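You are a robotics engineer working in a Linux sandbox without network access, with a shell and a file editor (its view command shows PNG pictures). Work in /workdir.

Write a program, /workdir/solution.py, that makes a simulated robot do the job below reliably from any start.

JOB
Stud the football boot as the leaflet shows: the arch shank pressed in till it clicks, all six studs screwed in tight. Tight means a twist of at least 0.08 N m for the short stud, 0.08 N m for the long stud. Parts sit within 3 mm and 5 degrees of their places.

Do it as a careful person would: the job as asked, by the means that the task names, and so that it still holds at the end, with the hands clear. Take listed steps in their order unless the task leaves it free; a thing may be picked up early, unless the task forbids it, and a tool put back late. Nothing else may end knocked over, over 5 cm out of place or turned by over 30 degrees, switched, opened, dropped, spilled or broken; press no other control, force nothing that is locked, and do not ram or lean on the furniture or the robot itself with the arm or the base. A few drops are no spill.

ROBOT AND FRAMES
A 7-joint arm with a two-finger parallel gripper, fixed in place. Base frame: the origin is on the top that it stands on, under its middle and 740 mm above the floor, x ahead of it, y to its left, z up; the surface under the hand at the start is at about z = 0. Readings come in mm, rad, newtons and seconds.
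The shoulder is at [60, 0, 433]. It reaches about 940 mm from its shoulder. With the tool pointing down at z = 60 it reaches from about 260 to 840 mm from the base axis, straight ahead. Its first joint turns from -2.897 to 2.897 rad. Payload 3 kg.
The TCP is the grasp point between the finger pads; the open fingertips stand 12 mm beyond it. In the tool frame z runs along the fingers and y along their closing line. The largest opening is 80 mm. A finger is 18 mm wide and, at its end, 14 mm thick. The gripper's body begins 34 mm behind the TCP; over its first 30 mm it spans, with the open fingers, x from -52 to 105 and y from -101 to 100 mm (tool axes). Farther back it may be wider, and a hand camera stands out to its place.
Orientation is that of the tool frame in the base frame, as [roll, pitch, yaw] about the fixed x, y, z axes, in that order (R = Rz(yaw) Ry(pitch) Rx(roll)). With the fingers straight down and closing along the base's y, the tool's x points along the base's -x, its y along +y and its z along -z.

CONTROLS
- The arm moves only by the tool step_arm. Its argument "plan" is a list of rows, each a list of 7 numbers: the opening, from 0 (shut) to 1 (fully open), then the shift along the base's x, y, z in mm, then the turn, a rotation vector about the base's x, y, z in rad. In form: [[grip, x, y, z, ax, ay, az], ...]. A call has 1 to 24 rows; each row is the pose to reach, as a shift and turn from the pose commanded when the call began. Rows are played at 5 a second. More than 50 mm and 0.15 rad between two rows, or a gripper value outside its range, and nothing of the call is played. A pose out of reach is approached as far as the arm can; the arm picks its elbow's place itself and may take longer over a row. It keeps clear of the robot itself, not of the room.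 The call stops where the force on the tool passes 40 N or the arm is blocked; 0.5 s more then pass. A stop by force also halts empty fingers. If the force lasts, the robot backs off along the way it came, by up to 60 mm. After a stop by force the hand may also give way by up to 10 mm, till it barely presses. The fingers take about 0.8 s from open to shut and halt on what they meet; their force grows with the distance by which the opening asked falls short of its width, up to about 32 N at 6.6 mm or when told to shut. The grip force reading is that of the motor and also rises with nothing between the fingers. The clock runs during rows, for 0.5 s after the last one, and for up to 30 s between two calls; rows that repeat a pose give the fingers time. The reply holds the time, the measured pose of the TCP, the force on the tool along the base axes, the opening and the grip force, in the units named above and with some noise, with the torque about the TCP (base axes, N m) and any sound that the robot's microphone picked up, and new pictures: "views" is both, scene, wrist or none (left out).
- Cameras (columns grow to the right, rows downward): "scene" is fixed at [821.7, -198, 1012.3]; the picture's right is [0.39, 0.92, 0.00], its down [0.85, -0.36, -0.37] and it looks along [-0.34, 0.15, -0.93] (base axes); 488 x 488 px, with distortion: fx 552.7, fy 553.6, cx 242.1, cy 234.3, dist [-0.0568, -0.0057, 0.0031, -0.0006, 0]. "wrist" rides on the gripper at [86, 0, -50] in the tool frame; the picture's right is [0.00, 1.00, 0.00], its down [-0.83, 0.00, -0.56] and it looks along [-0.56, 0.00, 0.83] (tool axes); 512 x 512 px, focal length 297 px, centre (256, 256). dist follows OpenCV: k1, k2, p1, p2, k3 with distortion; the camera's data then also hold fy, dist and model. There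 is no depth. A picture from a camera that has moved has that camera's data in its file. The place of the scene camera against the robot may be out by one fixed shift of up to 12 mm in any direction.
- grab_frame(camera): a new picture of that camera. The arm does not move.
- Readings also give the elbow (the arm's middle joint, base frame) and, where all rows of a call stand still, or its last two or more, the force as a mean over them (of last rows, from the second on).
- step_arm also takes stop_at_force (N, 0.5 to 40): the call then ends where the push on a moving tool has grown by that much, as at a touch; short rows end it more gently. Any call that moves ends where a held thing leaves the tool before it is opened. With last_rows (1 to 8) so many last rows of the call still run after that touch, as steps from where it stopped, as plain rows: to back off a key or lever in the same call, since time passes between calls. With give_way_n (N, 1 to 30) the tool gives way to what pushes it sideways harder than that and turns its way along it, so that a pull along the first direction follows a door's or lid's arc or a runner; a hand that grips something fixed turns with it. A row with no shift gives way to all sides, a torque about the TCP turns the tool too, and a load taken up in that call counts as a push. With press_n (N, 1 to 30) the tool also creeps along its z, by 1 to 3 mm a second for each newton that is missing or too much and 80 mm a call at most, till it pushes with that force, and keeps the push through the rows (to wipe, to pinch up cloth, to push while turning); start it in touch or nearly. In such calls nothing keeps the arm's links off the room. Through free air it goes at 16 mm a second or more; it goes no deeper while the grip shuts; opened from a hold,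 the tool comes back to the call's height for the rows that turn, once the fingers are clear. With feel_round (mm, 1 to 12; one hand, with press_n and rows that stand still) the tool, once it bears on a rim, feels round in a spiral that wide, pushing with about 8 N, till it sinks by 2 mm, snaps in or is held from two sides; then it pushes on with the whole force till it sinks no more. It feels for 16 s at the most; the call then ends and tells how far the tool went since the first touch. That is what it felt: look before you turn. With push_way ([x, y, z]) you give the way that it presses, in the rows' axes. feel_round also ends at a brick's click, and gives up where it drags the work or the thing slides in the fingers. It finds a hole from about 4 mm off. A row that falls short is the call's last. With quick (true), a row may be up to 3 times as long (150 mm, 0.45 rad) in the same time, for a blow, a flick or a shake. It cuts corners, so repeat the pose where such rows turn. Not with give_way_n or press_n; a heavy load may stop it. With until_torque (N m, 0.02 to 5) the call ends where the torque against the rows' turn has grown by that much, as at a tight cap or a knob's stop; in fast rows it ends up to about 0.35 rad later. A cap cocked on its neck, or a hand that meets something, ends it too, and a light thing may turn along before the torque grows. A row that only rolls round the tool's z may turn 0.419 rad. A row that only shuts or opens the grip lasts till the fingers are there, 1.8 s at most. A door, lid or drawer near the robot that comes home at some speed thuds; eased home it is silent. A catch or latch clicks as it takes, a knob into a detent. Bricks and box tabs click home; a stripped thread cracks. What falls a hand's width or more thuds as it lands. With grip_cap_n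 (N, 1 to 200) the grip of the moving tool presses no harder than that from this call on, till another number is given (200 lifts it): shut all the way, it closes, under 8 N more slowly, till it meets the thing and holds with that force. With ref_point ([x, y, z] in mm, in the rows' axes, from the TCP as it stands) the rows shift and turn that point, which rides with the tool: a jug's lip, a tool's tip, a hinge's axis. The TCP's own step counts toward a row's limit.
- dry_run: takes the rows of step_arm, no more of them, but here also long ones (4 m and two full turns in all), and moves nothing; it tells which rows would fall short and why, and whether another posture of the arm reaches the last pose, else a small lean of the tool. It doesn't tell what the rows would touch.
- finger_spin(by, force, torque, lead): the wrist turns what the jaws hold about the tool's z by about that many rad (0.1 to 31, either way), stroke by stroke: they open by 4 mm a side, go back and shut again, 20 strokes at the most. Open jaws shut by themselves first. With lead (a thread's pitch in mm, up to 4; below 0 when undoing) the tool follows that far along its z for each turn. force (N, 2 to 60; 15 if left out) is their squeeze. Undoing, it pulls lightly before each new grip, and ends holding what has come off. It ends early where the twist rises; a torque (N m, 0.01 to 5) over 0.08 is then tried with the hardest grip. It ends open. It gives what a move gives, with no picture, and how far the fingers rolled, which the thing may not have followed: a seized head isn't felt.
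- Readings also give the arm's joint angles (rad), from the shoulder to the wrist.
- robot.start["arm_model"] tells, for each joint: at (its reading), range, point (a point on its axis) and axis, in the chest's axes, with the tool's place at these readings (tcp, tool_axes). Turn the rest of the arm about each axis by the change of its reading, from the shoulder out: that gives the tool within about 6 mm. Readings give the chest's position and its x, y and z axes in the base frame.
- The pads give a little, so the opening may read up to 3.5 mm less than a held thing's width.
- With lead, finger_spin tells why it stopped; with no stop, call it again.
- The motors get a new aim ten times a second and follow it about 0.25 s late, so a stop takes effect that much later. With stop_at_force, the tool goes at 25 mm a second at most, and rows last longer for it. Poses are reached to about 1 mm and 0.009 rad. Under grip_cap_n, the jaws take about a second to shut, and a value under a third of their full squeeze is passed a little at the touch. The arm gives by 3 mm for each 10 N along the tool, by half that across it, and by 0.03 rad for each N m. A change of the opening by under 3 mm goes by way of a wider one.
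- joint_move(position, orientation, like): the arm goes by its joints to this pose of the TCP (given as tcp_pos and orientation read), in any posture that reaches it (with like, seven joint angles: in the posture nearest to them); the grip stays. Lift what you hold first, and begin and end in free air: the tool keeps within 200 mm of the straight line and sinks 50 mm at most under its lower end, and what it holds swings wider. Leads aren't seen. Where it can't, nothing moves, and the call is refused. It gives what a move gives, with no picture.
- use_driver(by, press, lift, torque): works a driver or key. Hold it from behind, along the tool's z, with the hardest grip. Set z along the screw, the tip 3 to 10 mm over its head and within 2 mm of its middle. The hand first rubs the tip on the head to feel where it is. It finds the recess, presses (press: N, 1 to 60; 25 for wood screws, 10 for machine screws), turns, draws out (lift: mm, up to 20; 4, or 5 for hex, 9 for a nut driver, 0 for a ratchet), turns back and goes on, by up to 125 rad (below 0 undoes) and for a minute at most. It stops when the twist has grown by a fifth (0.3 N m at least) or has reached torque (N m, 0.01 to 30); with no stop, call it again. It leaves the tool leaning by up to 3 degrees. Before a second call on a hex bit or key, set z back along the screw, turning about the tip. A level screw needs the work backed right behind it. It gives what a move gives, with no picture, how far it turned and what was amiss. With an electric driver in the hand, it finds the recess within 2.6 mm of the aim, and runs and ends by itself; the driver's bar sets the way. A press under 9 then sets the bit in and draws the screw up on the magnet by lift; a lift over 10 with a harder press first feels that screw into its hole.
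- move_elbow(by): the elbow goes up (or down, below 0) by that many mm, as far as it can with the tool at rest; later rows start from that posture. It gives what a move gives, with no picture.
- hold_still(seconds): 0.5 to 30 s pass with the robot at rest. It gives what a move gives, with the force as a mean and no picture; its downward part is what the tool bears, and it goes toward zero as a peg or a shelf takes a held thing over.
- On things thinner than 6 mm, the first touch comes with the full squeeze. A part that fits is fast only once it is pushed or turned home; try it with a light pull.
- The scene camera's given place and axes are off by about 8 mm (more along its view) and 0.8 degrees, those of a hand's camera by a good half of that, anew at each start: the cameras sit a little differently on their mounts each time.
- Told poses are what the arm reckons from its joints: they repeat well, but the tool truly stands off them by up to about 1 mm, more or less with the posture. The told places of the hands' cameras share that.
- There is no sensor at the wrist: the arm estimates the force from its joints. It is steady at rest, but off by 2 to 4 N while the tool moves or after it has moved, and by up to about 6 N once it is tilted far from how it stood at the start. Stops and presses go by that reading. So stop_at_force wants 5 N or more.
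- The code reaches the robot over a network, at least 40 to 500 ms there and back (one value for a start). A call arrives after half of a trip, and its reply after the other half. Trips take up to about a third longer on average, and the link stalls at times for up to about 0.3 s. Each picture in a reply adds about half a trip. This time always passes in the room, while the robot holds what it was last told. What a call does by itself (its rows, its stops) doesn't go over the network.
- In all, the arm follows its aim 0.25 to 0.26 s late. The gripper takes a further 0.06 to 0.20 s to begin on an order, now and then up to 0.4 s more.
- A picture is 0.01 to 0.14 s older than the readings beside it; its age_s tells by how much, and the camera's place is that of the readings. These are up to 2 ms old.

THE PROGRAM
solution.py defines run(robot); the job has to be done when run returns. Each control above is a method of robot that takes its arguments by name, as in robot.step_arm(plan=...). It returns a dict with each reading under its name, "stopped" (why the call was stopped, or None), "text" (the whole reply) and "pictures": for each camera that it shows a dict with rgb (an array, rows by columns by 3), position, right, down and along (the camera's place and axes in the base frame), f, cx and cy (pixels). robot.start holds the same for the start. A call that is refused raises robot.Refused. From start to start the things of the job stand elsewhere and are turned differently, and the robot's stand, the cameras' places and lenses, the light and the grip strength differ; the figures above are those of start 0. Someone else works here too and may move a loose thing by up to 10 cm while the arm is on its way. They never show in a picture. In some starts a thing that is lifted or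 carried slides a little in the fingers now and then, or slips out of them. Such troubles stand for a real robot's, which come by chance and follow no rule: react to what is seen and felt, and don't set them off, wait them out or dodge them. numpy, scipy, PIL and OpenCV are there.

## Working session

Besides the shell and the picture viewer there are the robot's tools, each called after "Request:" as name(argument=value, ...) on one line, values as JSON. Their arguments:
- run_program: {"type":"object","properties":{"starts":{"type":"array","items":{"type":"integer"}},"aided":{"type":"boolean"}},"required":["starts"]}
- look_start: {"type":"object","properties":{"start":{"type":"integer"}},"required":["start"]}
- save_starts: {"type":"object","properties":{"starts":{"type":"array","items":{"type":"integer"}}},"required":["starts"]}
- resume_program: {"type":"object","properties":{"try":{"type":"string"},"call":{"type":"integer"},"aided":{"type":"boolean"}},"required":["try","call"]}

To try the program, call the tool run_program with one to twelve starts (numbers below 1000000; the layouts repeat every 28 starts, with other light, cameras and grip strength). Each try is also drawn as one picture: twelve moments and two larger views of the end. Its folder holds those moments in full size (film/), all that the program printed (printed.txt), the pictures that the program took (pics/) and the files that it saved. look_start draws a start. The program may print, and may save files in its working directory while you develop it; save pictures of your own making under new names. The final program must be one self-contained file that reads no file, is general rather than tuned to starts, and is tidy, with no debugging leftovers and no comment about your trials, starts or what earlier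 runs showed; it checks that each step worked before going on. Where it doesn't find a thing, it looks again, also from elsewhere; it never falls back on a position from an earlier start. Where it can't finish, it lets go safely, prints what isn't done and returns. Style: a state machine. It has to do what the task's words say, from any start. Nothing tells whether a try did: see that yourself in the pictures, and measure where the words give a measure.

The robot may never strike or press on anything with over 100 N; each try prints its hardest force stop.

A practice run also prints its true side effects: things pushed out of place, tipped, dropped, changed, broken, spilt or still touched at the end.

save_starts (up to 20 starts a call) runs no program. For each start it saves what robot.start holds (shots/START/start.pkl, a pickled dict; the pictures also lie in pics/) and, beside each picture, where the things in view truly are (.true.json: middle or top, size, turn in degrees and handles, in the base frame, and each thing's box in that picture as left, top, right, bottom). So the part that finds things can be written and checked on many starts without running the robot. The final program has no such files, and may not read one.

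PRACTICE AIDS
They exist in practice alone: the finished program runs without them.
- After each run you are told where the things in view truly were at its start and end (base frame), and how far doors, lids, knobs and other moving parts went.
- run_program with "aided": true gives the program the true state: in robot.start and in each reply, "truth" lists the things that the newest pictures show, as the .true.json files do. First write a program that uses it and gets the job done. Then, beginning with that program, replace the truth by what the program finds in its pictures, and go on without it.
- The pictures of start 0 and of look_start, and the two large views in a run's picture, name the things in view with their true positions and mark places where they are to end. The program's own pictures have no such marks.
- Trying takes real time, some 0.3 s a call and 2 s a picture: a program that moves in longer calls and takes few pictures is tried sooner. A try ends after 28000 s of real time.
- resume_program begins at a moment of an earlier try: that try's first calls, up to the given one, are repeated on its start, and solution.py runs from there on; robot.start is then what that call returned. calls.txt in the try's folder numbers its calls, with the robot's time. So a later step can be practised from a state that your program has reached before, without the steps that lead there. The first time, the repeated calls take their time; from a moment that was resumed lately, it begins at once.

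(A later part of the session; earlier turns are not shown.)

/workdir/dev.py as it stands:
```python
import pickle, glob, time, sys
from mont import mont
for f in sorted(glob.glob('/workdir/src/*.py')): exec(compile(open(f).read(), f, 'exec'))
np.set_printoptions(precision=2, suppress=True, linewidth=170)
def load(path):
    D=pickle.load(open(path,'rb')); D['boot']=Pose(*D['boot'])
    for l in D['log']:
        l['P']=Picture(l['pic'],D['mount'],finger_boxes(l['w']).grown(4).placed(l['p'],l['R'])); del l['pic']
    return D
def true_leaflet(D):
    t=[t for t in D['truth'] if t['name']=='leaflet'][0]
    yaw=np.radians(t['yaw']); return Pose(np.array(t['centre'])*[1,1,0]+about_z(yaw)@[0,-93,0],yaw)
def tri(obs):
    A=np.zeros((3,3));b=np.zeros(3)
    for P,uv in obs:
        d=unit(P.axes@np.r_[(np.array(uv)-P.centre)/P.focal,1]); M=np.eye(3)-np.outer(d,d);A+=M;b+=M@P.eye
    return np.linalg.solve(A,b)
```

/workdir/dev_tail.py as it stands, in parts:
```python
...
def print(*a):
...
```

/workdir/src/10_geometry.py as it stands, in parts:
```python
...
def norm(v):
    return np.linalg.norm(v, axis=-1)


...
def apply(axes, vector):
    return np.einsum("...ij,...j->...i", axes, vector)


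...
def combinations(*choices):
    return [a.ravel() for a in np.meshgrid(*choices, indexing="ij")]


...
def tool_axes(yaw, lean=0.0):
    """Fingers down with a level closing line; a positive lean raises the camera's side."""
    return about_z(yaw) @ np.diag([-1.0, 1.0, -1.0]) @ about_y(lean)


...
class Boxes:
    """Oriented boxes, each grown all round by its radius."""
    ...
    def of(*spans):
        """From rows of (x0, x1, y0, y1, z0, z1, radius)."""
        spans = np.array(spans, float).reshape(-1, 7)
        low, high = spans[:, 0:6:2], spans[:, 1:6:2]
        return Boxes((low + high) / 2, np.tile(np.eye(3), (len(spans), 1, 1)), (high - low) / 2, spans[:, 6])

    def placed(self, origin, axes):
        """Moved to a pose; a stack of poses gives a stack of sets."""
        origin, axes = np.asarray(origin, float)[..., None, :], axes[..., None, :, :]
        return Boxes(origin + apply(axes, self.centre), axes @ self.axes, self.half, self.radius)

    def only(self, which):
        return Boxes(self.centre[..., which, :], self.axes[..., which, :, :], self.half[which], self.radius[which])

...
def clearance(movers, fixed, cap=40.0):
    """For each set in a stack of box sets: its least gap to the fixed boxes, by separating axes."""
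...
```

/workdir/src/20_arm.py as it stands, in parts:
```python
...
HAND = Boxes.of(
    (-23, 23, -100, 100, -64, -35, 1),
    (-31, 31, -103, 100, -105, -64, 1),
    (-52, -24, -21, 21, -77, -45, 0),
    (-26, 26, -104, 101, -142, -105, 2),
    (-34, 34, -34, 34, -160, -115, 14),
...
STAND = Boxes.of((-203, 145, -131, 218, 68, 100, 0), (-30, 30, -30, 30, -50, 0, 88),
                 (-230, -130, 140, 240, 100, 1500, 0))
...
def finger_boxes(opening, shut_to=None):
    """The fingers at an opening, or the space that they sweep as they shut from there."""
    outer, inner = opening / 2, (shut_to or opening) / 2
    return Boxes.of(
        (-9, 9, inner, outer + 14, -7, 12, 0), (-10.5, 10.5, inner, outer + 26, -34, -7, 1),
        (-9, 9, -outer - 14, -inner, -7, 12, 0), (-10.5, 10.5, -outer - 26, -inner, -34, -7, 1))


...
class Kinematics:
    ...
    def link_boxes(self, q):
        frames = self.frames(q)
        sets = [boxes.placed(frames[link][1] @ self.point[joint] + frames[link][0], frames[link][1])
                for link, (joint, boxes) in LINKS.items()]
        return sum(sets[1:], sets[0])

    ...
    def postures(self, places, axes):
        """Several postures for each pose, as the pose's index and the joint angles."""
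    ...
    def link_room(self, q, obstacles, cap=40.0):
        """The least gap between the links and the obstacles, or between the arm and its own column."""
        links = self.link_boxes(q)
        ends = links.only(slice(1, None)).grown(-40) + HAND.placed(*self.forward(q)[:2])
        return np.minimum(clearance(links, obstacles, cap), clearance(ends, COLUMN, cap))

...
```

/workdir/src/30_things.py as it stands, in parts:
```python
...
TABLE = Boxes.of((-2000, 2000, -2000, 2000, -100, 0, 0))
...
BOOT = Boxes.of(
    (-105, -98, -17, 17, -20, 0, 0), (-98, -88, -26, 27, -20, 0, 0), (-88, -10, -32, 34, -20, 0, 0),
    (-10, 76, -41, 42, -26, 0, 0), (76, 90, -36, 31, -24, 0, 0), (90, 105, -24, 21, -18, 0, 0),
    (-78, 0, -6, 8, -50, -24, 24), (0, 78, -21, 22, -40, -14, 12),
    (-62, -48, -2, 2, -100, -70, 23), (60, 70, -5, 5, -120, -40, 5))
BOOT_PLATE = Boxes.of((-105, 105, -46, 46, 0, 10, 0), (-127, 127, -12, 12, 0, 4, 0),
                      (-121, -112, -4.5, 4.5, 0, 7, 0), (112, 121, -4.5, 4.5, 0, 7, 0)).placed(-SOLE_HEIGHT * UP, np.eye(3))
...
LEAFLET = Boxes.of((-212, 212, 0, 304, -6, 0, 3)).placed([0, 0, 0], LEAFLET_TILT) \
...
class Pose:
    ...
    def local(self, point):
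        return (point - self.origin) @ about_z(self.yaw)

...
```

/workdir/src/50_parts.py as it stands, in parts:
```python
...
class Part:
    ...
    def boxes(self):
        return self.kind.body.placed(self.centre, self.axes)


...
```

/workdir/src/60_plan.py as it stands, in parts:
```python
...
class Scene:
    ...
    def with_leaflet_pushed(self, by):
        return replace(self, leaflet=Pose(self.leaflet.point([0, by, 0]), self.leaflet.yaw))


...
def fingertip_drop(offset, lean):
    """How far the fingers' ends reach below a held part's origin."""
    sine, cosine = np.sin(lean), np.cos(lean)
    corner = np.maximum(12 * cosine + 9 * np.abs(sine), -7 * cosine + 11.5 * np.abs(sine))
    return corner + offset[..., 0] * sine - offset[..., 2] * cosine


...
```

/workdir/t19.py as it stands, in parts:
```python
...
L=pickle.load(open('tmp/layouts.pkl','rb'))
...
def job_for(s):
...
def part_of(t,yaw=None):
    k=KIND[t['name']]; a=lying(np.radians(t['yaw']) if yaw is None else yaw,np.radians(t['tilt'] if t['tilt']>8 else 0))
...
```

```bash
        play = self.LEAFLET_PLAY - norm(self.scene.leaflet.point(middle) - self.leaflet_home.point(middle))
        for by in np.arange(0, play, 7):
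            if any(self.planner.picks(self.part, self.scene.with_leaflet_pushed(by))):
                return min(by + 7, play) if by else 0
        return 0

    def make_room(self):
        """Slide the leaflet back a little with the fingertips."""
        by = self.push_needed()
        self.arm.set_opening(0)
        course = self.take_up(self.planner.pushes(self.scene, self.part.centre, by))
        self.arm.slide(course.place, course.axes, step=2.5, rest=1, stop_at_force=12)
        self.scene = self.scene.with_leaflet_pushed(max(by - norm(course.place - self.arm.place), 0))
        self.arm.slide(course.place + course.back, course.axes, rest=1)
        return State.SURVEY

    def grip(self):
        """See that the part is still there, grip it and lift it."""
        arm, part, pick, course = self.arm, self.part, self.pick, self.course
        arm.settle(course.place + course.back, course.axes)
        again = refit_part(part, self.snap())
        if again.fit < part.kind.least_fit / 2 or norm(again.centre - part.centre) > 3.5:
            raise Trouble(f"the {part.kind.name} is not where it was")
        place = course.place + (again.centre - part.centre) / 2
        if not arm.slide(place + course.back / 4, course.axes, stop_at_force=12)["stopped"]:
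            arm.slide(place, course.axes, step=4, rest=2, stop_at_force=12)
        if norm(arm.place - place) < 2.5:
            arm.set_opening(0)
        if arm.grip == 0 and arm.opening > 4:
            self.scene.loose.remove(part)
            self.hold = pick.hold
        else:
            arm.set_opening(pick.opening)
        arm.slide(arm.place + course.back + 3 * UP, step=8, rest=1)
        if not self.hold:
            raise Trouble(f"the {part.kind.name} was not gripped")
        if not -3 < arm.opening - self.hold.width < 1.5:
            self.hold.width = arm.opening
            pick.lay_lean = np.clip(np.arcsin(course.axes[2, 0]), *LAY_LEANS)
        return State.INSERT if pick.lay_lean is None else State.LAY_DOWN

    def check_hold(self):
        """See that the part is still in the fingers, and how it sits there."""
        if self.arm.opening < 4:
            raise Trouble(f"the {self.hold.part.kind.name} has slipped out of the fingers")
        self.snap()

    def let_go(self):
        self.arm.set_opening(min(self.arm.opening + 9, FULL_OPENING))
        self.hold = None
        self.arm.slide(self.arm.place + 35 * UP, step=8, rest=1)

    def lay_down(self):
        """Set the held part down in a roomy place, nearer to upright than it was."""
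        scene, held, lean = self.scene, self.hold.part, self.pick.lay_lean
        centres = scene.free_spots(self.arm.place) + (held.kind.depth(tool_axes(0.0, lean) @ held.axes) + LAY_GAP) * UP
        course = self.take_up(self.planner.settings(self.hold, centres, lean, ALL_ROUND, scene.obstacles()))
        self.check_hold()
        self.arm.touch(course.place, course.axes, 12, LAY_GAP + 4, force=6)
        scene.loose.insert(0, Part(held.kind, centres[course.index], course.axes @ held.axes, 1))
        self.let_go()
        return State.CHOOSE

    # Fitting a part

    def insert(self):
        """Bring the held part over a seat, feel for the sole beside it, then for the hole, and let go."""
        arm, scene, kind = self.arm, self.scene, self.hold.part.kind
        course = self.take_up(self.planner.insertions(self.hold, scene))
        self.check_hold()
        self.seat, arm.clicks = scene.open_seats(kind)[course.index], 0
        aim = course.place + ENTRY_DEPTH * UP
        beside = scene.boot.point(self.beside_seat(aim, course.axes)) - scene.boot.origin
        aim[2] = arm.touch(aim + beside, course.axes, 8, 8)
        if not arm.reply["stopped"] or arm.opening < 4:
            raise Trouble(f"the {kind.name} does not meet the sole")
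        along = unit(course.axes[:, 0] * [1, 1, 0])
        for x, y in POKES[kind is SHANK]:
            if arm.touch(aim + x * along + y * np.cross(UP, along), course.axes, 2.5, 6) < aim[2] - 0.65:
                break
        else:
            raise Trouble(f"the {kind.name} does not go in")
        if arm.opening < 4:
            raise Trouble(f"the {kind.name} has slipped out of the fingers")
        self.seat.filled, self.seat.turned = True, 0.0
        self.let_go()
        return State.CHOOSE

    def beside_seat(self, place, axes):
        """A step from the seat onto the plain sole, in the boot's axes, that leaves the hand most room."""
        boot, inward = self.scene.boot, -np.sign(self.seat.spot[1])
        steps = 7.5 * unit(np.array([[0, 1, 0], [0, -1, 0]] if self.seat.kind is SHANK else
                                    [[0, inward, 0], [1, inward, 0], [-1, inward, 0], [1, 0, 0], [-1, 0, 0]], float))
        hands = hand_boxes(self.hold.width).placed(place + boot.point(steps) - boot.origin + 4 * UP,
                                                   np.tile(axes, (len(steps), 1, 1)))
        return steps[clearance(hands, self.scene.obstacles(), 5).round(1).argmax()]

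    def go_over_seat(self, height, opening, yaws):
        """Bring the upright tool over the seat, with room for its wrist to turn; the approach to a height."""
        scene = self.scene
        places = np.tile(scene.boot.point(self.seat.spot + height * UP), (len(yaws), 1))
        self.arm.set_opening(opening)
        approaches = self.planner.approaches(places, tool_axes(yaws), 0 * places + 30 * UP, 0 * yaws, opening,
                                             scene.obstacles(but=self.seat))
        return self.take_up(sorted(approaches, key=lambda approach: self.arm.model.wrist_room(approach.q) < 1.8))

    def is_home(self, place, axes, force):
        """Bear on the seat's part with the shut fingertips; whether its top is as low as it should be."""
        kind = self.seat.kind
        aim = np.append(place[:2], self.scene.boot.origin[2] + kind.foot - kind.home + kind.top + FINGERTIP)
        over = self.arm.touch(aim, axes, 10, 9, force) - aim[2]
        self.arm.slide(aim + 30 * UP, rest=1)
        return -2.5 < over < 2.4

    def give_up_seat(self, why):
        """Count the seat's part as loose again, to be looked for on the sole."""
        self.seat.filled = False
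        self.scene.loose.insert(0, replace(self.seat.part(self.scene.boot, 0), fit=1))
        raise Trouble(f"the {self.seat.kind.name} {why}")

    def press(self):
        """Press the shank until it has clicked and is home."""
        course = self.go_over_seat(26, 0, self.scene.boot.yaw + ALL_ROUND[::6])
        if not (self.is_home(course.place, course.axes, 20) and self.arm.clicks):
            if not self.is_home(course.place, course.axes, 32):
                self.give_up_seat("does not go home")
        self.seat.done = True
        return State.CHOOSE

    def screw(self):
        """Grip the stud from above and turn it in, until a fresh grip finds it tight at once."""
        arm, seat, opening = self.arm, self.seat, 2 * STUD_RADIUS + 9
        course = self.go_over_seat(19.5, opening, ALL_ROUND)
        arm.settle(course.place + 18 * UP, course.axes)
        tight = False
        while not tight and seat.turned < 2 * self.THREAD_TURN:
            sunk = min(seat.turned * self.THREAD_PITCH / (2 * np.pi), 4.2)
            arm.slide(arm.place, course.axes)
            if arm.slide(course.place - sunk * UP, course.axes, step=4, rest=2, stop_at_force=12)["stopped"]:
                break
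            arm.set_opening(0)
            if not -3 < arm.opening - 2 * STUD_RADIUS < 1.5:
                break
            torque = self.TIGHT_TORQUE if seat.turned < 1.4 * self.THREAD_TURN else self.LEAST_TORQUE
            rolled, reached = arm.spin(np.clip(self.THREAD_TURN - seat.turned, 6, 18), self.THREAD_PITCH, torque)
            seat.turned += max(rolled, 1)
            tight = reached and rolled < 0.15
        arm.set_opening(opening)
        arm.slide(arm.place + 28 * UP, rest=1)
        if not tight:
            self.give_up_seat("does not get tight")
        arm.set_opening(0)
        if not self.is_home(course.place, arm.axes, 7):
            raise Trouble(f"the {seat.kind.name} is tight, but not home")
        seat.done = True
        return State.CHOOSE

    # Troubles and the end

    def recover(self):
        """Get clear, and go on from what is in the hand."""
        if self.scene.boot is None or self.leaflet_home is None:
            return State.FIND_BOOT if self.troubles < self.MOST_TROUBLES else State.END
        if self.troubles >= self.MOST_TROUBLES + (5 if self.hold else 0):
            return State.FINISH
        self.arm.ease_off(self.scene.obstacles())
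        if self.hold and self.arm.opening < 4:
            self.hold = None
            return State.SURVEY
        if self.course:
            self.planner.failed.append(self.course)
        if self.hold:
            self.pick.lay_lean = np.clip(self.hold.upright_lean, *LAY_LEANS)
            return State.LAY_DOWN
        return State.CHOOSE

    def finish(self):
        """Set down whatever is still held, and take the hand clear."""
        if self.hold:
            self.arm.slide(self.arm.place * [1, 1, 0], step=20, stop_at_force=6)
            self.let_go()
        if not self.reach(self.home):
            self.arm.ease_off(self.scene.obstacles())
        return State.END


def run(robot):
    Job(robot).run()
EOF
python3 - <<'EOF'
def sub(path, old, new, count=1):
    s=open(path).read(); assert old in s, (path, old); open(path,'w').write(s.replace(old,new,count))
sub('/workdir/src/10_geometry.py','FULL_OPENING = 80.0','FULL_OPENING, FINGERTIP = 80.0, 12.0')
sub('/workdir/src/20_arm.py','''    def solve(self, place''','''    def wrist_room(self, q):
        """How far the last joint can still turn either way."""
        return min(q[6] - self.low[6], self.high[6] - q[6])

    def solve(self, place''')
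sub('/workdir/src/50_parts.py','''    def depth(self, axes):''','''    @property
    def top(self):
        return self.mesh.middle[:, 2].max()

    def depth(self, axes):''')
sub('/workdir/src/60_plan.py','''

@dataclass(eq=False)
class Seat:''','''

def poke_pattern(step, long, wide):
    """The points of a honeycomb within an ellipse, from the middle outwards."""
    column, row = combinations(np.arange(-12, 13), np.arange(-12, 13))
    points = step * np.stack([column + row / 2, row * np.sqrt(0.75)], -1)
    out = norm(points / [long, wide])
    return points[np.argsort(out)][:np.sum(out <= 1)]


# Where to feel for a hole, along and across the tool's x: with a stud, and with the shank.
POKES = poke_pattern(1.8, 6.0, 3.8), poke_pattern(1.2, 5.0, 2.5)


@dataclass(eq=False)
class Seat:''')
EOF
cat > dev_tail.py <<'EOF'


import pickle, time, builtins, traceback, sys
_f = open('notes.txt', 'w'); _c = open('detail.txt', 'w')
np.set_printoptions(precision=2, suppress=True, linewidth=200)
_J = None
def print(*a):
    for f in (_f, _c): builtins.print('%5.0f' % _J.arm.reply['clock'], *a, file=f, flush=True)
def detail(*a): builtins.print('%5.0f' % _J.arm.reply['clock'], '  ', *a, file=_c, flush=True)
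def _tilt(p): return np.degrees(np.arccos(np.clip(p.axes[2, 2], -1, 1)))
def _loc(p): return (_J.scene.boot.local(p)).round(1)
_MID = {'arch shank': 0, 'short stud': -0.6, 'long stud': 1.0}
def _wrap(owner, name, after):
    f = getattr(owner, name) if not isinstance(owner, dict) else owner[name]
    def g(*a, **k):
        r = f(*a, **k); after(r, *a, **k); return r
    if isinstance(owner, dict): owner[name] = g
    else: setattr(owner, name, g)
def _true_near(name, c):
    T = [t for t in _J.robot.last or [] if t['name'] == name]
    if not T: return 'T none'
    t = min(T, key=lambda t: norm(t['centre'] - c)); return 'Terr %s t%d' % ((t['centre'] - c).round(1), t['tilt'])
_wrap(globals(), 'fit_part', lambda r, k, P, *a: detail('fit', k.name, len(P), _loc(r[0].centre), ' '.join('%.0f:%.0f' % (_tilt(p), p.fit) for p in r[:3]), _true_near(k.name, r[0].centre + r[0].axes[:, 2] * _MID[k.name])))
_wrap(globals(), 'refit_part', lambda r, p, P: detail('refit', (r.centre - p.centre)[:2], round(r.fit)))
_wrap(Arm, 'touch', lambda r, a, *x, **k: detail('touch', _J.scene.boot.local(a.place), a.reply['contact_force'], bool(a.reply['stopped']), a.opening))
_wrap(Arm, 'spin', lambda r, a, by, lead, tq: detail('spin', round(by, 1), tq, r, a.reply.get('strokes'), _loc(a.place), a.reply['contact_force'], '' if r[1] else a.reply['stopped']))
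_wrap(Job, 'reach', lambda r, J, q, *a: r or detail('no way', q))
_wrap(Job, 'survey', lambda r, J: print('survey', J.surveys, 'leaf', _loc(J.scene.leaflet.origin)[:2], round(np.degrees(J.scene.leaflet.yaw - J.scene.boot.yaw), 1), ' '.join('%s%d,%d:%.0f' % (p.kind.name[0], *_loc(p.centre)[:2], p.fit) for p in J.scene.loose if p.fit > -2)))
_wrap(Job, 'inspect', lambda r, J: print('found' if r is State.APPROACH else 'ABSENT', J.part.kind.name, _loc(J.part.centre), 't%.0f' % _tilt(J.part), round(J.part.fit), _true_near(J.part.kind.name, J.part.centre + J.part.axes[:, 2] * _MID[J.part.kind.name])))
_wrap(Job, 'approach', lambda r, J: print('PUSH') if r is State.MAKE_ROOM else print('  pick lean %.0f up %.0f' % (np.degrees(np.arcsin(J.course.axes[2, 0])), np.degrees(J.pick.hold.upright_lean)), J.pick.hold.part.centre, J.pick.opening, '' if J.pick.lay_lean is None else 'LAY %.0f' % np.degrees(J.pick.lay_lean)))
_wrap(Job, 'grip', lambda r, J: detail('gripped', J.arm.opening, r.name))
_wrap(Job, 'insert', lambda r, J: print('  in', J.seat.spot[:2], 'clicks', J.arm.clicks))
_wrap(Job, 'screw', lambda r, J: print('  tight after %.1f' % J.seat.turned))
_wrap(Job, 'press', lambda r, J: print('  pressed, clicks', J.arm.clicks))
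_wrap(Job, 'lay_down', lambda r, J: print('  laid', _loc(J.scene.loose[0].centre), 't%.0f' % _tilt(J.scene.loose[0])))
class Spy:
    def __init__(s, robot): s._r = robot; s.start = robot.start; s.Refused = robot.Refused; s.log = []; s.truth = {}; s.last = None; s.n = 0
    def __getattr__(s, name):
        f = getattr(s._r, name)
        def g(**k):
            try: o = f(**k)
            except s.Refused as e:
                detail('REFUSED', name, str(e)[:80], _J.arm.q, np.array(k.get('like', 0))); raise
            s.n += 1
            fr = sys._getframe(1); names = []
            while fr: names.append(fr.f_code.co_name); fr = fr.f_back
            names = [n for n in names if n not in ('g', 'call', 'rows', '<genexpr>')]
            st = o.get('stopped')
            if st and name != 'finger_spin' and not ('touch' in names and 'as much as was asked' in st): print('STOP', s.n, names[:4], st[:110], _loc(np.array(o['tcp_pos'])), np.array(o['joint angles']))
            if 'heard' in o.get('text', ''): print('HEARD', names[:3], [l for l in o['text'].split('\n') if 'heard' in l], o.get('heard'))
            if name == 'grab_frame' and k['camera'] == 'wrist':
                tag = next((t for n, t in (('measure_boot', 'calib'), ('survey', 'survey'), ('find_boot', 'find'), ('inspect', 'close'), ('check_hold', 'hold'), ('grip', 'pre')) if n in names), names[2])
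                a = _J.arm; P = _J.part; H = _J.hold; s.last = o.get('truth')
                for t in o.get('truth') or []:
                    if 'stud' not in t['name'] and 'shank' not in t['name'] or 'holder' in t['name']: s.truth[t['name']] = t
                s.log.append(dict(name=tag, pic=o['pictures']['wrist'], p=a.place, R=a.axes, q=a.q, w=a.opening, truth=o.get('truth'), clock=a.reply['clock'], n=_J.surveys, call=s.n,
                                  guess=P and (P.kind.name, P.centre, P.axes), hold=H and (H.part.kind.name, H.part.centre, H.part.axes)))
                if tag == 'hold' and o.get('truth') and H:
                    T = [t for t in o['truth'] if t['name'] == H.part.kind.name]
                    if T:
                        t = min(T, key=lambda t: norm(t['centre'] - a.place)); mid = H.part.centre + H.part.axes[:, 2] * _MID[t['name']]
                        print('  true hold error', ((t['centre'] - a.place) @ a.axes - mid).round(1), 'tilt', t['tilt'], 'vs %.0f' % np.degrees(np.arccos(np.clip((a.axes @ H.part.axes)[2, 2], -1, 1))), 'w', a.opening)
            return o
        return g
def run(robot):
    global _J
    spy = Spy(robot); _J = Job(spy); t0 = time.time()
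    try: _J.run()
    except Exception: print('CRASH', traceback.format_exc())
    print('END done', sum(s.done for s in _J.scene.seats), 'troubles', _J.troubles, 'surveys', _J.surveys, 'calls', spy.n, 'real %.0f cpu %.0f' % (time.time() - t0, time.process_time()))
    if _J.scene.boot: pickle.dump(dict(log=spy.log, truth=list(spy.truth.values()), start=robot.start, boot=(_J.scene.boot.origin, _J.scene.boot.yaw), mount=_J.mount), open('log.pkl', 'wb'))
EOF
cat > t19.py <<'EOF'
# offline pick planning on all layouts
from dev import *
from t8 import KIND
L=pickle.load(open('tmp/layouts.pkl','rb'))
class R: Refused=Exception
def job_for(s):
    d=L[s]; r=R(); r.start=d['start']; J=Job(r); S=J.scene; S.boot=Pose(*d['boot']); S.leaflet=J.leaflet_home=Pose(*d['leaflet']); S.holders=Boxes(*d['holders']); return J
def part_of(t,yaw=None):
    k=KIND[t['name']]; a=lying(np.radians(t['yaw']) if yaw is None else yaw,np.radians(t['tilt'] if t['tilt']>8 else 0))
    c=np.array(t['centre'],float); c[2]=k.depth(a)+(7 if c[2]>15 else 0); return Part(k,c,a,100)
def routed(J,q,op):
    J.arm.reply=dict(J.arm.reply,gripper_width=op)
    try: return J.arm.route(q,J.scene.obstacles())
    except NoWay: return None
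def plan(J,part):
    J.part=part; t0=time.time(); pre=''
    for picks in (J.planner.picks,J.planner.sweeps):
      for n,k in enumerate(islice(picks(part,J.scene),6)):
        ap=k.approach; r=routed(J,ap.q,k.opening)
        if not r: continue
        g=clearance(HAND.placed(ap.place[None],ap.axes[None]),J.scene.obstacles(but=part))[0]
        lean=np.degrees(np.arcsin(ap.axes[2,0]))
        if k.lay_lean is None and abs(lean)<20 and g>5 and not n and abs(k.hold.upright_lean)<0.4: return ''
        return 'lean %.0f %s off %s w%d op%d gap %.0f try%d legs%d %.0fs'%(lean,'ins %.0f'%np.degrees(k.hold.upright_lean) if k.lay_lean is None else 'LAY %.0f'%np.degrees(k.lay_lean),k.hold.part.centre.round(1),k.hold.width,k.opening,g,n,len(r),time.time()-t0)
      if picks==J.planner.picks:
        by=J.push_needed()
        if by:
            ap=next((a for a in islice(J.planner.pushes(J.scene,part.centre,by),6) if routed(J,a.q,0)),None)
            J.scene=J.scene.with_leaflet_pushed(by); return 'PUSH %.0f %s %.0fs -> '%(by,ap and (J.scene.leaflet.local(ap.place).round(),(ap.axes[:,2]@about_z(J.scene.leaflet.yaw)).round(1)),time.time()-t0)+plan(J,part)
    return 'NONE %.0fs'%(time.time()-t0)
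if __name__=='__main__':
  for s in ([112+int(a) for a in sys.argv[2:]] or list(L))[int(sys.argv[1])::2]:
    J=job_for(s); parts=[part_of(t) for t in L[s]['parts'][:7]]
    for p in sorted(parts,key=lambda p:list(KIND.values()).index(p.kind)):
        J.scene.loose=parts; r=plan(J,p)
        if r: print(s%28,p.kind.name[:2],'t%.0f'%np.degrees(np.arccos(p.axes[2,2])),J.scene.boot.local(p.centre)[:2].round(),'r%.0f'%norm(p.centre),r,flush=True)
        parts=[o for o in parts if o is not p]; seat=J.scene.open_seats(p.kind)[0]; seat.filled=seat.done=True
EOF
export OMP_NUM_THREADS=1; ./build.sh; (python3 t19.py 0 3 15 7 11 16 18 25 27 > tmp/o1.txt 2>&1 & python3 t19.py 1 3 15 7 11 16 18 25 27 > tmp/o2.txt 2>&1; wait); cat tmp/o1.txt tmp/o2.txt
```

```text
1682 solution.py
3 sh t0 [ 167. -142.] r172 NONE 14s
/workdir/t19.py:36: RuntimeWarning: invalid value encountered in arccos
  if r: print(s%28,p.kind.name[:2],'t%.0f'%np.degrees(np.arccos(p.axes[2,2])),J.scene.boot.local(p.centre)[:2].round(),'r%.0f'%norm(p.centre),r,flush=True)
7 lo tnan [48. 69.] r576 NONE 35s
16 sh t0 [87. 79.] r589 PUSH 35 (array([ 55.,  60., 138.]), array([-0. ,  0.8, -0.6])) 11s -> 
16 sh t90 [189.  84.] r683 lean 24 ins -66 off [ 2. -0.  9.] w18 op34 gap 14 try0 legs1 0s
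25 sh t0 [ 20. -60.] r466 lean -28 ins -28 off [ 0. -0.  8.] w17 op33 gap 7 try0 legs1 1s
25 lo t0 [-115.  -28.] r342 NONE 28s
15 sh t0 [187. -87.] r193 NONE 16s
15 lo t0 [ 16. 117.] r459 lean 4 ins 4 off [0. 0. 6.] w18 op34 gap 5 try0 legs2 1s
11 sh t0 [114.   1.] r624 lean -28 ins -28 off [-4. -0. 10.] w18 op34 gap 4 try0 legs1 1s
11 sh t0 [40. 90.] r609 PUSH 35 (array([-22.,  73., 165.]), array([-0. ,  0.5, -0.9])) 11s -> 
/workdir/t19.py:36: RuntimeWarning: invalid value encountered in arccos
  if r: print(s%28,p.kind.name[:2],'t%.0f'%np.degrees(np.arccos(p.axes[2,2])),J.scene.boot.local(p.centre)[:2].round(),'r%.0f'%norm(p.centre),r,flush=True)
18 sh tnan [63. 78.] r660 lean -32 LAY 48 off [ 0.  -0.   8.5] w17 op33 gap 6 try0 legs1 1s
18 lo t0 [-92.  56.] r523 PUSH 35 (array([-77.,  60., 138.]), array([-0. ,  0.8, -0.6])) 11s -> lean -32 ins -32 off [ 0.  -0.   8.5] w18 op34 gap 8 try0 legs2 1s
27 ar t0 [  35. -110.] r540 lean -24 ins -24 off [ 0.  -0.  12.5] w17 op33 gap 8 try0 legs2 0s
27 sh t0 [-79.  57.] r505 PUSH 21 (array([ 56.,  58., 139.]), array([-0. ,  0.5, -0.9])) 7s -> lean -28 ins -28 off [ 0. -0.  8.] w18 op34 gap 4 try0 legs2 1s
```

```bash
cd /workdir && cat > t20.py <<'EOF'
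from t19 import *
cases=[(3,167,-142,0),(15,187,-87,0),(7,48,69,35),(11,40,90,14),(16,87,79,14),(25,-115,-28,0)]
for s,x,y,push in cases:
  J=job_for(112+s); parts=[part_of(t) for t in L[112+s]['parts'][:7]]; p=min(parts,key=lambda p:norm(J.scene.boot.local(p.centre)[:2]-[x,y]))
  S=J.scene.with_leaflet_pushed(push); b=S.boot; M=J.arm.model
  print(s,p.centre,'leaflet',b.local(S.leaflet.origin)[:2].round(),np.degrees(S.leaflet.yaw-b.yaw).round(),'base',b.local(np.zeros(3))[:2].round())
  for sweep in (0,14,-14,26,-26) if not push else (0,):
    yaw,lean,ox=combinations(b.yaw+np.radians(np.arange(0,360,5)),np.radians(np.arange(-40,57,2)),[-4,0,4])
    axes=tool_axes(yaw,lean); best=None
    oz=np.full(len(yaw),np.nan)
    for z in np.arange(11,5.9,-0.5):
        off=np.c_[ox,0*ox,0*ox+z]; oz=np.where(fingertip_drop(off,lean)<9.1,z,oz)
    k=np.isfinite(oz); yaw,lean,ox,oz,axes=yaw[k],lean[k],ox[k],oz[k],axes[k]
    oz=np.maximum(oz,float(sys.argv[1]))
    places=p.centre-apply(axes,np.c_[ox,0*ox+sweep,oz])
    sets=dict(table=TABLE,boot=b.boxes(BOOT+BOOT_PLATE),leaf=S.leaflet.boxes(LEAFLET),stand=STAND,hold=S.holders)
    G={n:clearance(HAND.placed(places,axes),o,20) for n,o in sets.items()}; G['fing']=clearance(finger_boxes(26+2*abs(sweep),18).placed(places,axes),sets['boot']+S.holders,20)+1.5
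    g=np.min(list(G.values()),0); o=np.argsort(-g)[:250]; o=o[g[o]>min(0,g.max()-3)]
    i,q=M.postures(places[o],axes[o]); i=o[i]
    def show(tag,j,extra=''): print('   ',sweep,tag,'yaw %.0f lean %.0f'%(np.degrees(yaw[j]-b.yaw),np.degrees(lean[j])),ox[j],oz[j],{n:round(float(v[j]),1) for n,v in G.items() if v[j]<12},extra)
    if len(q):
        lk=M.link_boxes(q); R_={n:clearance(lk,ob) for n,ob in sets.items()}; R_['col']=M.link_room(q,Boxes.of()); r=np.min(list(R_.values()),0)
        j=np.argmax(np.minimum(r,g[i])); per=[round(float(clearance(lk.only([m]),sum(sets.values(),Boxes.of()))[j])) for m in range(4)]
        show('arm ',i[j],str({n:round(float(v[j])) for n,v in R_.items() if v[j]<30})+str(per)+str(q[j]))
    else: show('hand',o[0])
EOF
export OMP_NUM_THREADS=1; python3 t20.py 0 > tmp/o1.txt & python3 t20.py 10 > tmp/o2.txt; wait; cat tmp/o1.txt; echo; cat tmp/o2.txt
```

```text
3 [168.  -36.   10.4] leaflet [-62. 174.] -2.0 base [ 260. -286.]
    0 arm  yaw 305 lean -28 -4 9.0 {'boot': 4.0, 'stand': 2.0} {'boot': 0, 'col': 1}[40, 0, 40, 6][ 0.47  0.8  -0.21  2.79  1.53  0.36  1.99]
    14 arm  yaw 305 lean -28 -4 9.0 {'boot': 5.0, 'stand': 5.0} {'boot': 7, 'col': 1}[40, 11, 40, 7][ 0.54  0.8  -0.21  2.79  1.55  0.39  2.04]
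    -14 arm  yaw 315 lean -28 -4 9.0 {'boot': 3.0, 'stand': 5.0} {'boot': 3, 'col': 0}[40, 3, 40, 6][ 0.52  0.83 -0.22  2.79  1.52  0.31  1.87]
    26 arm  yaw 310 lean -28 -4 9.0 {'boot': 7.0, 'stand': 6.0} {'boot': 12, 'col': 0}[40, 32, 40, 12][ 0.6   0.79 -0.19  2.79  1.55  0.37  2.04]
    -26 arm  yaw 325 lean -26 -4 8.5 {'boot': 2.0, 'stand': 4.0} {'boot': 1, 'col': 1}[40, 1, 40, 10][ 0.1   0.83  0.08  2.77  1.51 -0.06  1.63]
15 [192.  -18.   10.4] leaflet [ 34. 178.] 4.0 base [ 310. -236.]
    0 arm  yaw 310 lean -18 -4 7.0 {'boot': 8.0} {'boot': 24, 'col': 6}[40, 40, 40, 24][-0.4   0.79 -0.07  2.69 -2.09  0.07 -1.41]
    14 arm  yaw 315 lean -22 4 6.0 {'boot': 6.0} {'boot': 10, 'col': 6}[40, 10, 40, 17][-0.41  0.94  0.53  2.8   1.34 -0.43  1.91]
    -14 arm  yaw 305 lean -18 -4 7.0 {'boot': 8.0, 'stand': 11.0, 'fing': 11.5} {'col': 6}[40, 40, 40, 31][-0.49  0.79 -0.07  2.69 -2.09  0.07 -1.42]
    26 arm  yaw 315 lean -22 4 6.0 {'boot': 6.0} {'boot': 17, 'col': 6}[40, 20, 40, 17][-0.4   0.95  0.55  2.8   1.35 -0.44  1.94]
    -26 arm  yaw 305 lean -18 -4 7.0 {'stand': 9.0, 'fing': 5.5} {'col': 6}[40, 40, 40, 37][-0.53  0.78 -0.09  2.69 -2.08  0.08 -1.48]
7 [539.  203.   10.4] leaflet [-89. 153.] -2.0 base [-490. -136.]
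    0 arm  yaw 225 lean -20 -4 7.5 {'boot': -1.0, 'leaf': 0.0, 'fing': 1.5} {}[40, 40, 40, 40][ 0.3   0.89  0.12  1.89 -0.35  0.73 -3.23]
11 [480.  375.   10.4] leaflet [ 66. 162.] -3.0 base [-440. -285.]
    0 arm  yaw 270 lean 0 -4 6.0 {'boot': 4.0, 'leaf': 2.0} {}[40, 40, 40, 36][ 1.23  0.97 -0.41  1.93  0.89  0.44  1.71]
16 [187.  558.   10.4] leaflet [ 32. 145.] 0.0 base [-439. -184.]
    0 arm  yaw 230 lean -6 -4 6.0 {'boot': 0.0, 'leaf': 0.0, 'fing': 11.5} {}[40, 40, 40, 36][ 1.21  0.92  0.13  1.87 -0.31  0.47 -3.23]
25 [154.  305.   10.4] leaflet [-111.   98.] 2.0 base [-439. -136.]
    0 arm  yaw 25 lean -22 -4 7.5 {'boot': -5.0, 'stand': -4.0, 'fing': -1.5} {'stand': 22, 'col': 21}[40, 22, 40, 40][-0.19  1.18  0.74  2.65 -2.68  0.82  1.65]
    14 arm  yaw 355 lean -20 0 6.0 {'boot': -4.0, 'stand': -3.0, 'fing': -1.5} {}[40, 40, 40, 40][ 0.99  0.68  0.17  2.55 -2.59  0.47 -3.28]
    -14 arm  yaw 175 lean 20 -4 6.0 {'boot': 0.0, 'stand': 0.0, 'fing': -1.5} {}[40, 40, 40, 40][ 0.68  0.72  0.38  2.58 -2.51  0.57 -0.38]
    26 arm  yaw 0 lean -18 4 6.0 {'boot': 0.0, 'stand': 0.0, 'fing': -1.5} {'stand': 22, 'col': 0}[40, 22, 40, 40][-0.4   1.34  0.81  2.7  -2.55  1.09  1.77]
    -26 arm  yaw 185 lean 18 -4 6.0 {'boot': 1.0, 'stand': 2.0, 'fing': -1.5} {}[40, 40, 40, 40][ 0.32  0.82  0.55  2.59 -2.55  0.61 -0.78]

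3 [168.  -36.   10.4] leaflet [-62. 174.] -2.0 base [ 260. -286.]
    0 arm  yaw 305 lean -28 -4 10.0 {'boot': 4.0, 'stand': 3.0} {'boot': 1, 'col': 1}[40, 1, 40, 6][ 0.48  0.8  -0.22  2.79  1.53  0.37  2.  ]
    14 arm  yaw 305 lean -28 -4 10.0 {'boot': 6.0, 'stand': 5.0} {'boot': 8, 'col': 1}[40, 11, 40, 8][ 0.63  0.81 -0.27  2.79  1.57  0.45  2.04]
    -14 arm  yaw 315 lean -28 -4 10.0 {'boot': 4.0, 'stand': 6.0} {'boot': 4, 'col': 0}[40, 4, 40, 6][ 0.52  0.83 -0.22  2.79  1.52  0.32  1.88]
    26 arm  yaw 310 lean -28 -4 10.0 {'boot': 7.0, 'stand': 6.0} {'boot': 13, 'col': 0}[40, 32, 40, 13][ 0.68  0.8  -0.24  2.8   1.57  0.43  2.04]
    -26 arm  yaw 325 lean -26 -4 10.0 {'boot': 2.0, 'stand': 5.0} {'boot': 3, 'col': 1}[40, 3, 40, 11][ 0.15  0.82  0.05  2.78  1.51 -0.03  1.65]
15 [192.  -18.   10.4] leaflet [ 34. 178.] 4.0 base [ 310. -236.]
    0 arm  yaw 310 lean -18 -4 10.0 {'boot': 8.0} {'boot': 16, 'col': 6}[40, 16, 40, 27][-0.61  0.96  0.56  2.85  1.15 -0.54  2.04]
    14 arm  yaw 310 lean -20 0 10.0 {'boot': 5.0} {'boot': 13, 'col': 7}[40, 13, 40, 22][-0.56  0.97  0.59  2.82  1.27 -0.51  1.98]
    -14 arm  yaw 305 lean -18 -4 10.0 {'boot': 8.0} {'col': 6}[40, 40, 40, 33][-0.47  0.77 -0.09  2.69 -2.08  0.06 -1.43]
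    26 arm  yaw 325 lean -20 -4 10.0 {'boot': 5.0} {'boot': 23, 'col': 5}[40, 40, 40, 23][-0.35  0.96  0.55  2.83  1.24 -0.5   1.94]
    -26 arm  yaw 305 lean -18 -4 10.0 {'stand': 10.0, 'fing': 6.5} {'col': 6}[40, 40, 40, 39][-0.51  0.77 -0.1   2.69 -2.07  0.06 -1.49]
7 [539.  203.   10.4] leaflet [-89. 153.] -2.0 base [-490. -136.]
    0 arm  yaw 225 lean -26 4 10.0 {'boot': 0.0, 'leaf': -1.0, 'fing': 1.5} {}[40, 40, 40, 40][ 0.31  0.91  0.12  1.82 -0.34  0.87 -3.23]
11 [480.  375.   10.4] leaflet [ 66. 162.] -3.0 base [-440. -285.]
    0 arm  yaw 270 lean 0 -4 10.0 {'boot': 5.0, 'leaf': 4.0} {}[40, 40, 40, 39][ 1.23  0.96 -0.42  1.93  0.89  0.44  1.71]
16 [187.  558.   10.4] leaflet [ 32. 145.] 0.0 base [-439. -184.]
    0 arm  yaw 225 lean -4 -4 10.0 {'boot': 0.0, 'leaf': 0.0, 'fing': 10.5} {}[40, 40, 40, 39][ 1.26  0.89  0.08  1.91 -0.2   0.42 -3.22]
25 [154.  305.   10.4] leaflet [-111.   98.] 2.0 base [-439. -136.]
    0 arm  yaw 290 lean 56 -4 10.0 {'table': 1.0, 'boot': -2.0, 'stand': 0.0, 'fing': -3.5} {}[40, 40, 40, 40][0.16 0.94 0.56 2.49 0.88 0.5  0.16]
    14 arm  yaw 245 lean 12 0 10.0 {'boot': -3.0, 'stand': -1.0, 'fing': -1.5} {}[40, 40, 40, 40][ 0.19  0.93  0.58  2.52 -2.38  0.37 -2.09]
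    -14 arm  yaw 175 lean 18 0 10.0 {'boot': 2.0, 'stand': 0.0, 'fing': 0.5} {}[40, 40, 40, 40][ 0.68  0.71  0.37  2.58 -2.49  0.53 -0.41]
    26 arm  yaw 355 lean -20 4 10.0 {'boot': 1.0, 'stand': 0.0, 'fing': 1.5} {}[40, 40, 40, 40][ 0.95  0.66  0.17  2.57 -2.62  0.47 -3.29]
    -26 arm  yaw 180 lean 18 -4 10.0 {'boot': 1.0, 'stand': 2.0, 'fing': 1.5} {}[40, 40, 40, 40][ 0.45  0.76  0.48  2.6  -2.53  0.57 -0.61]
```

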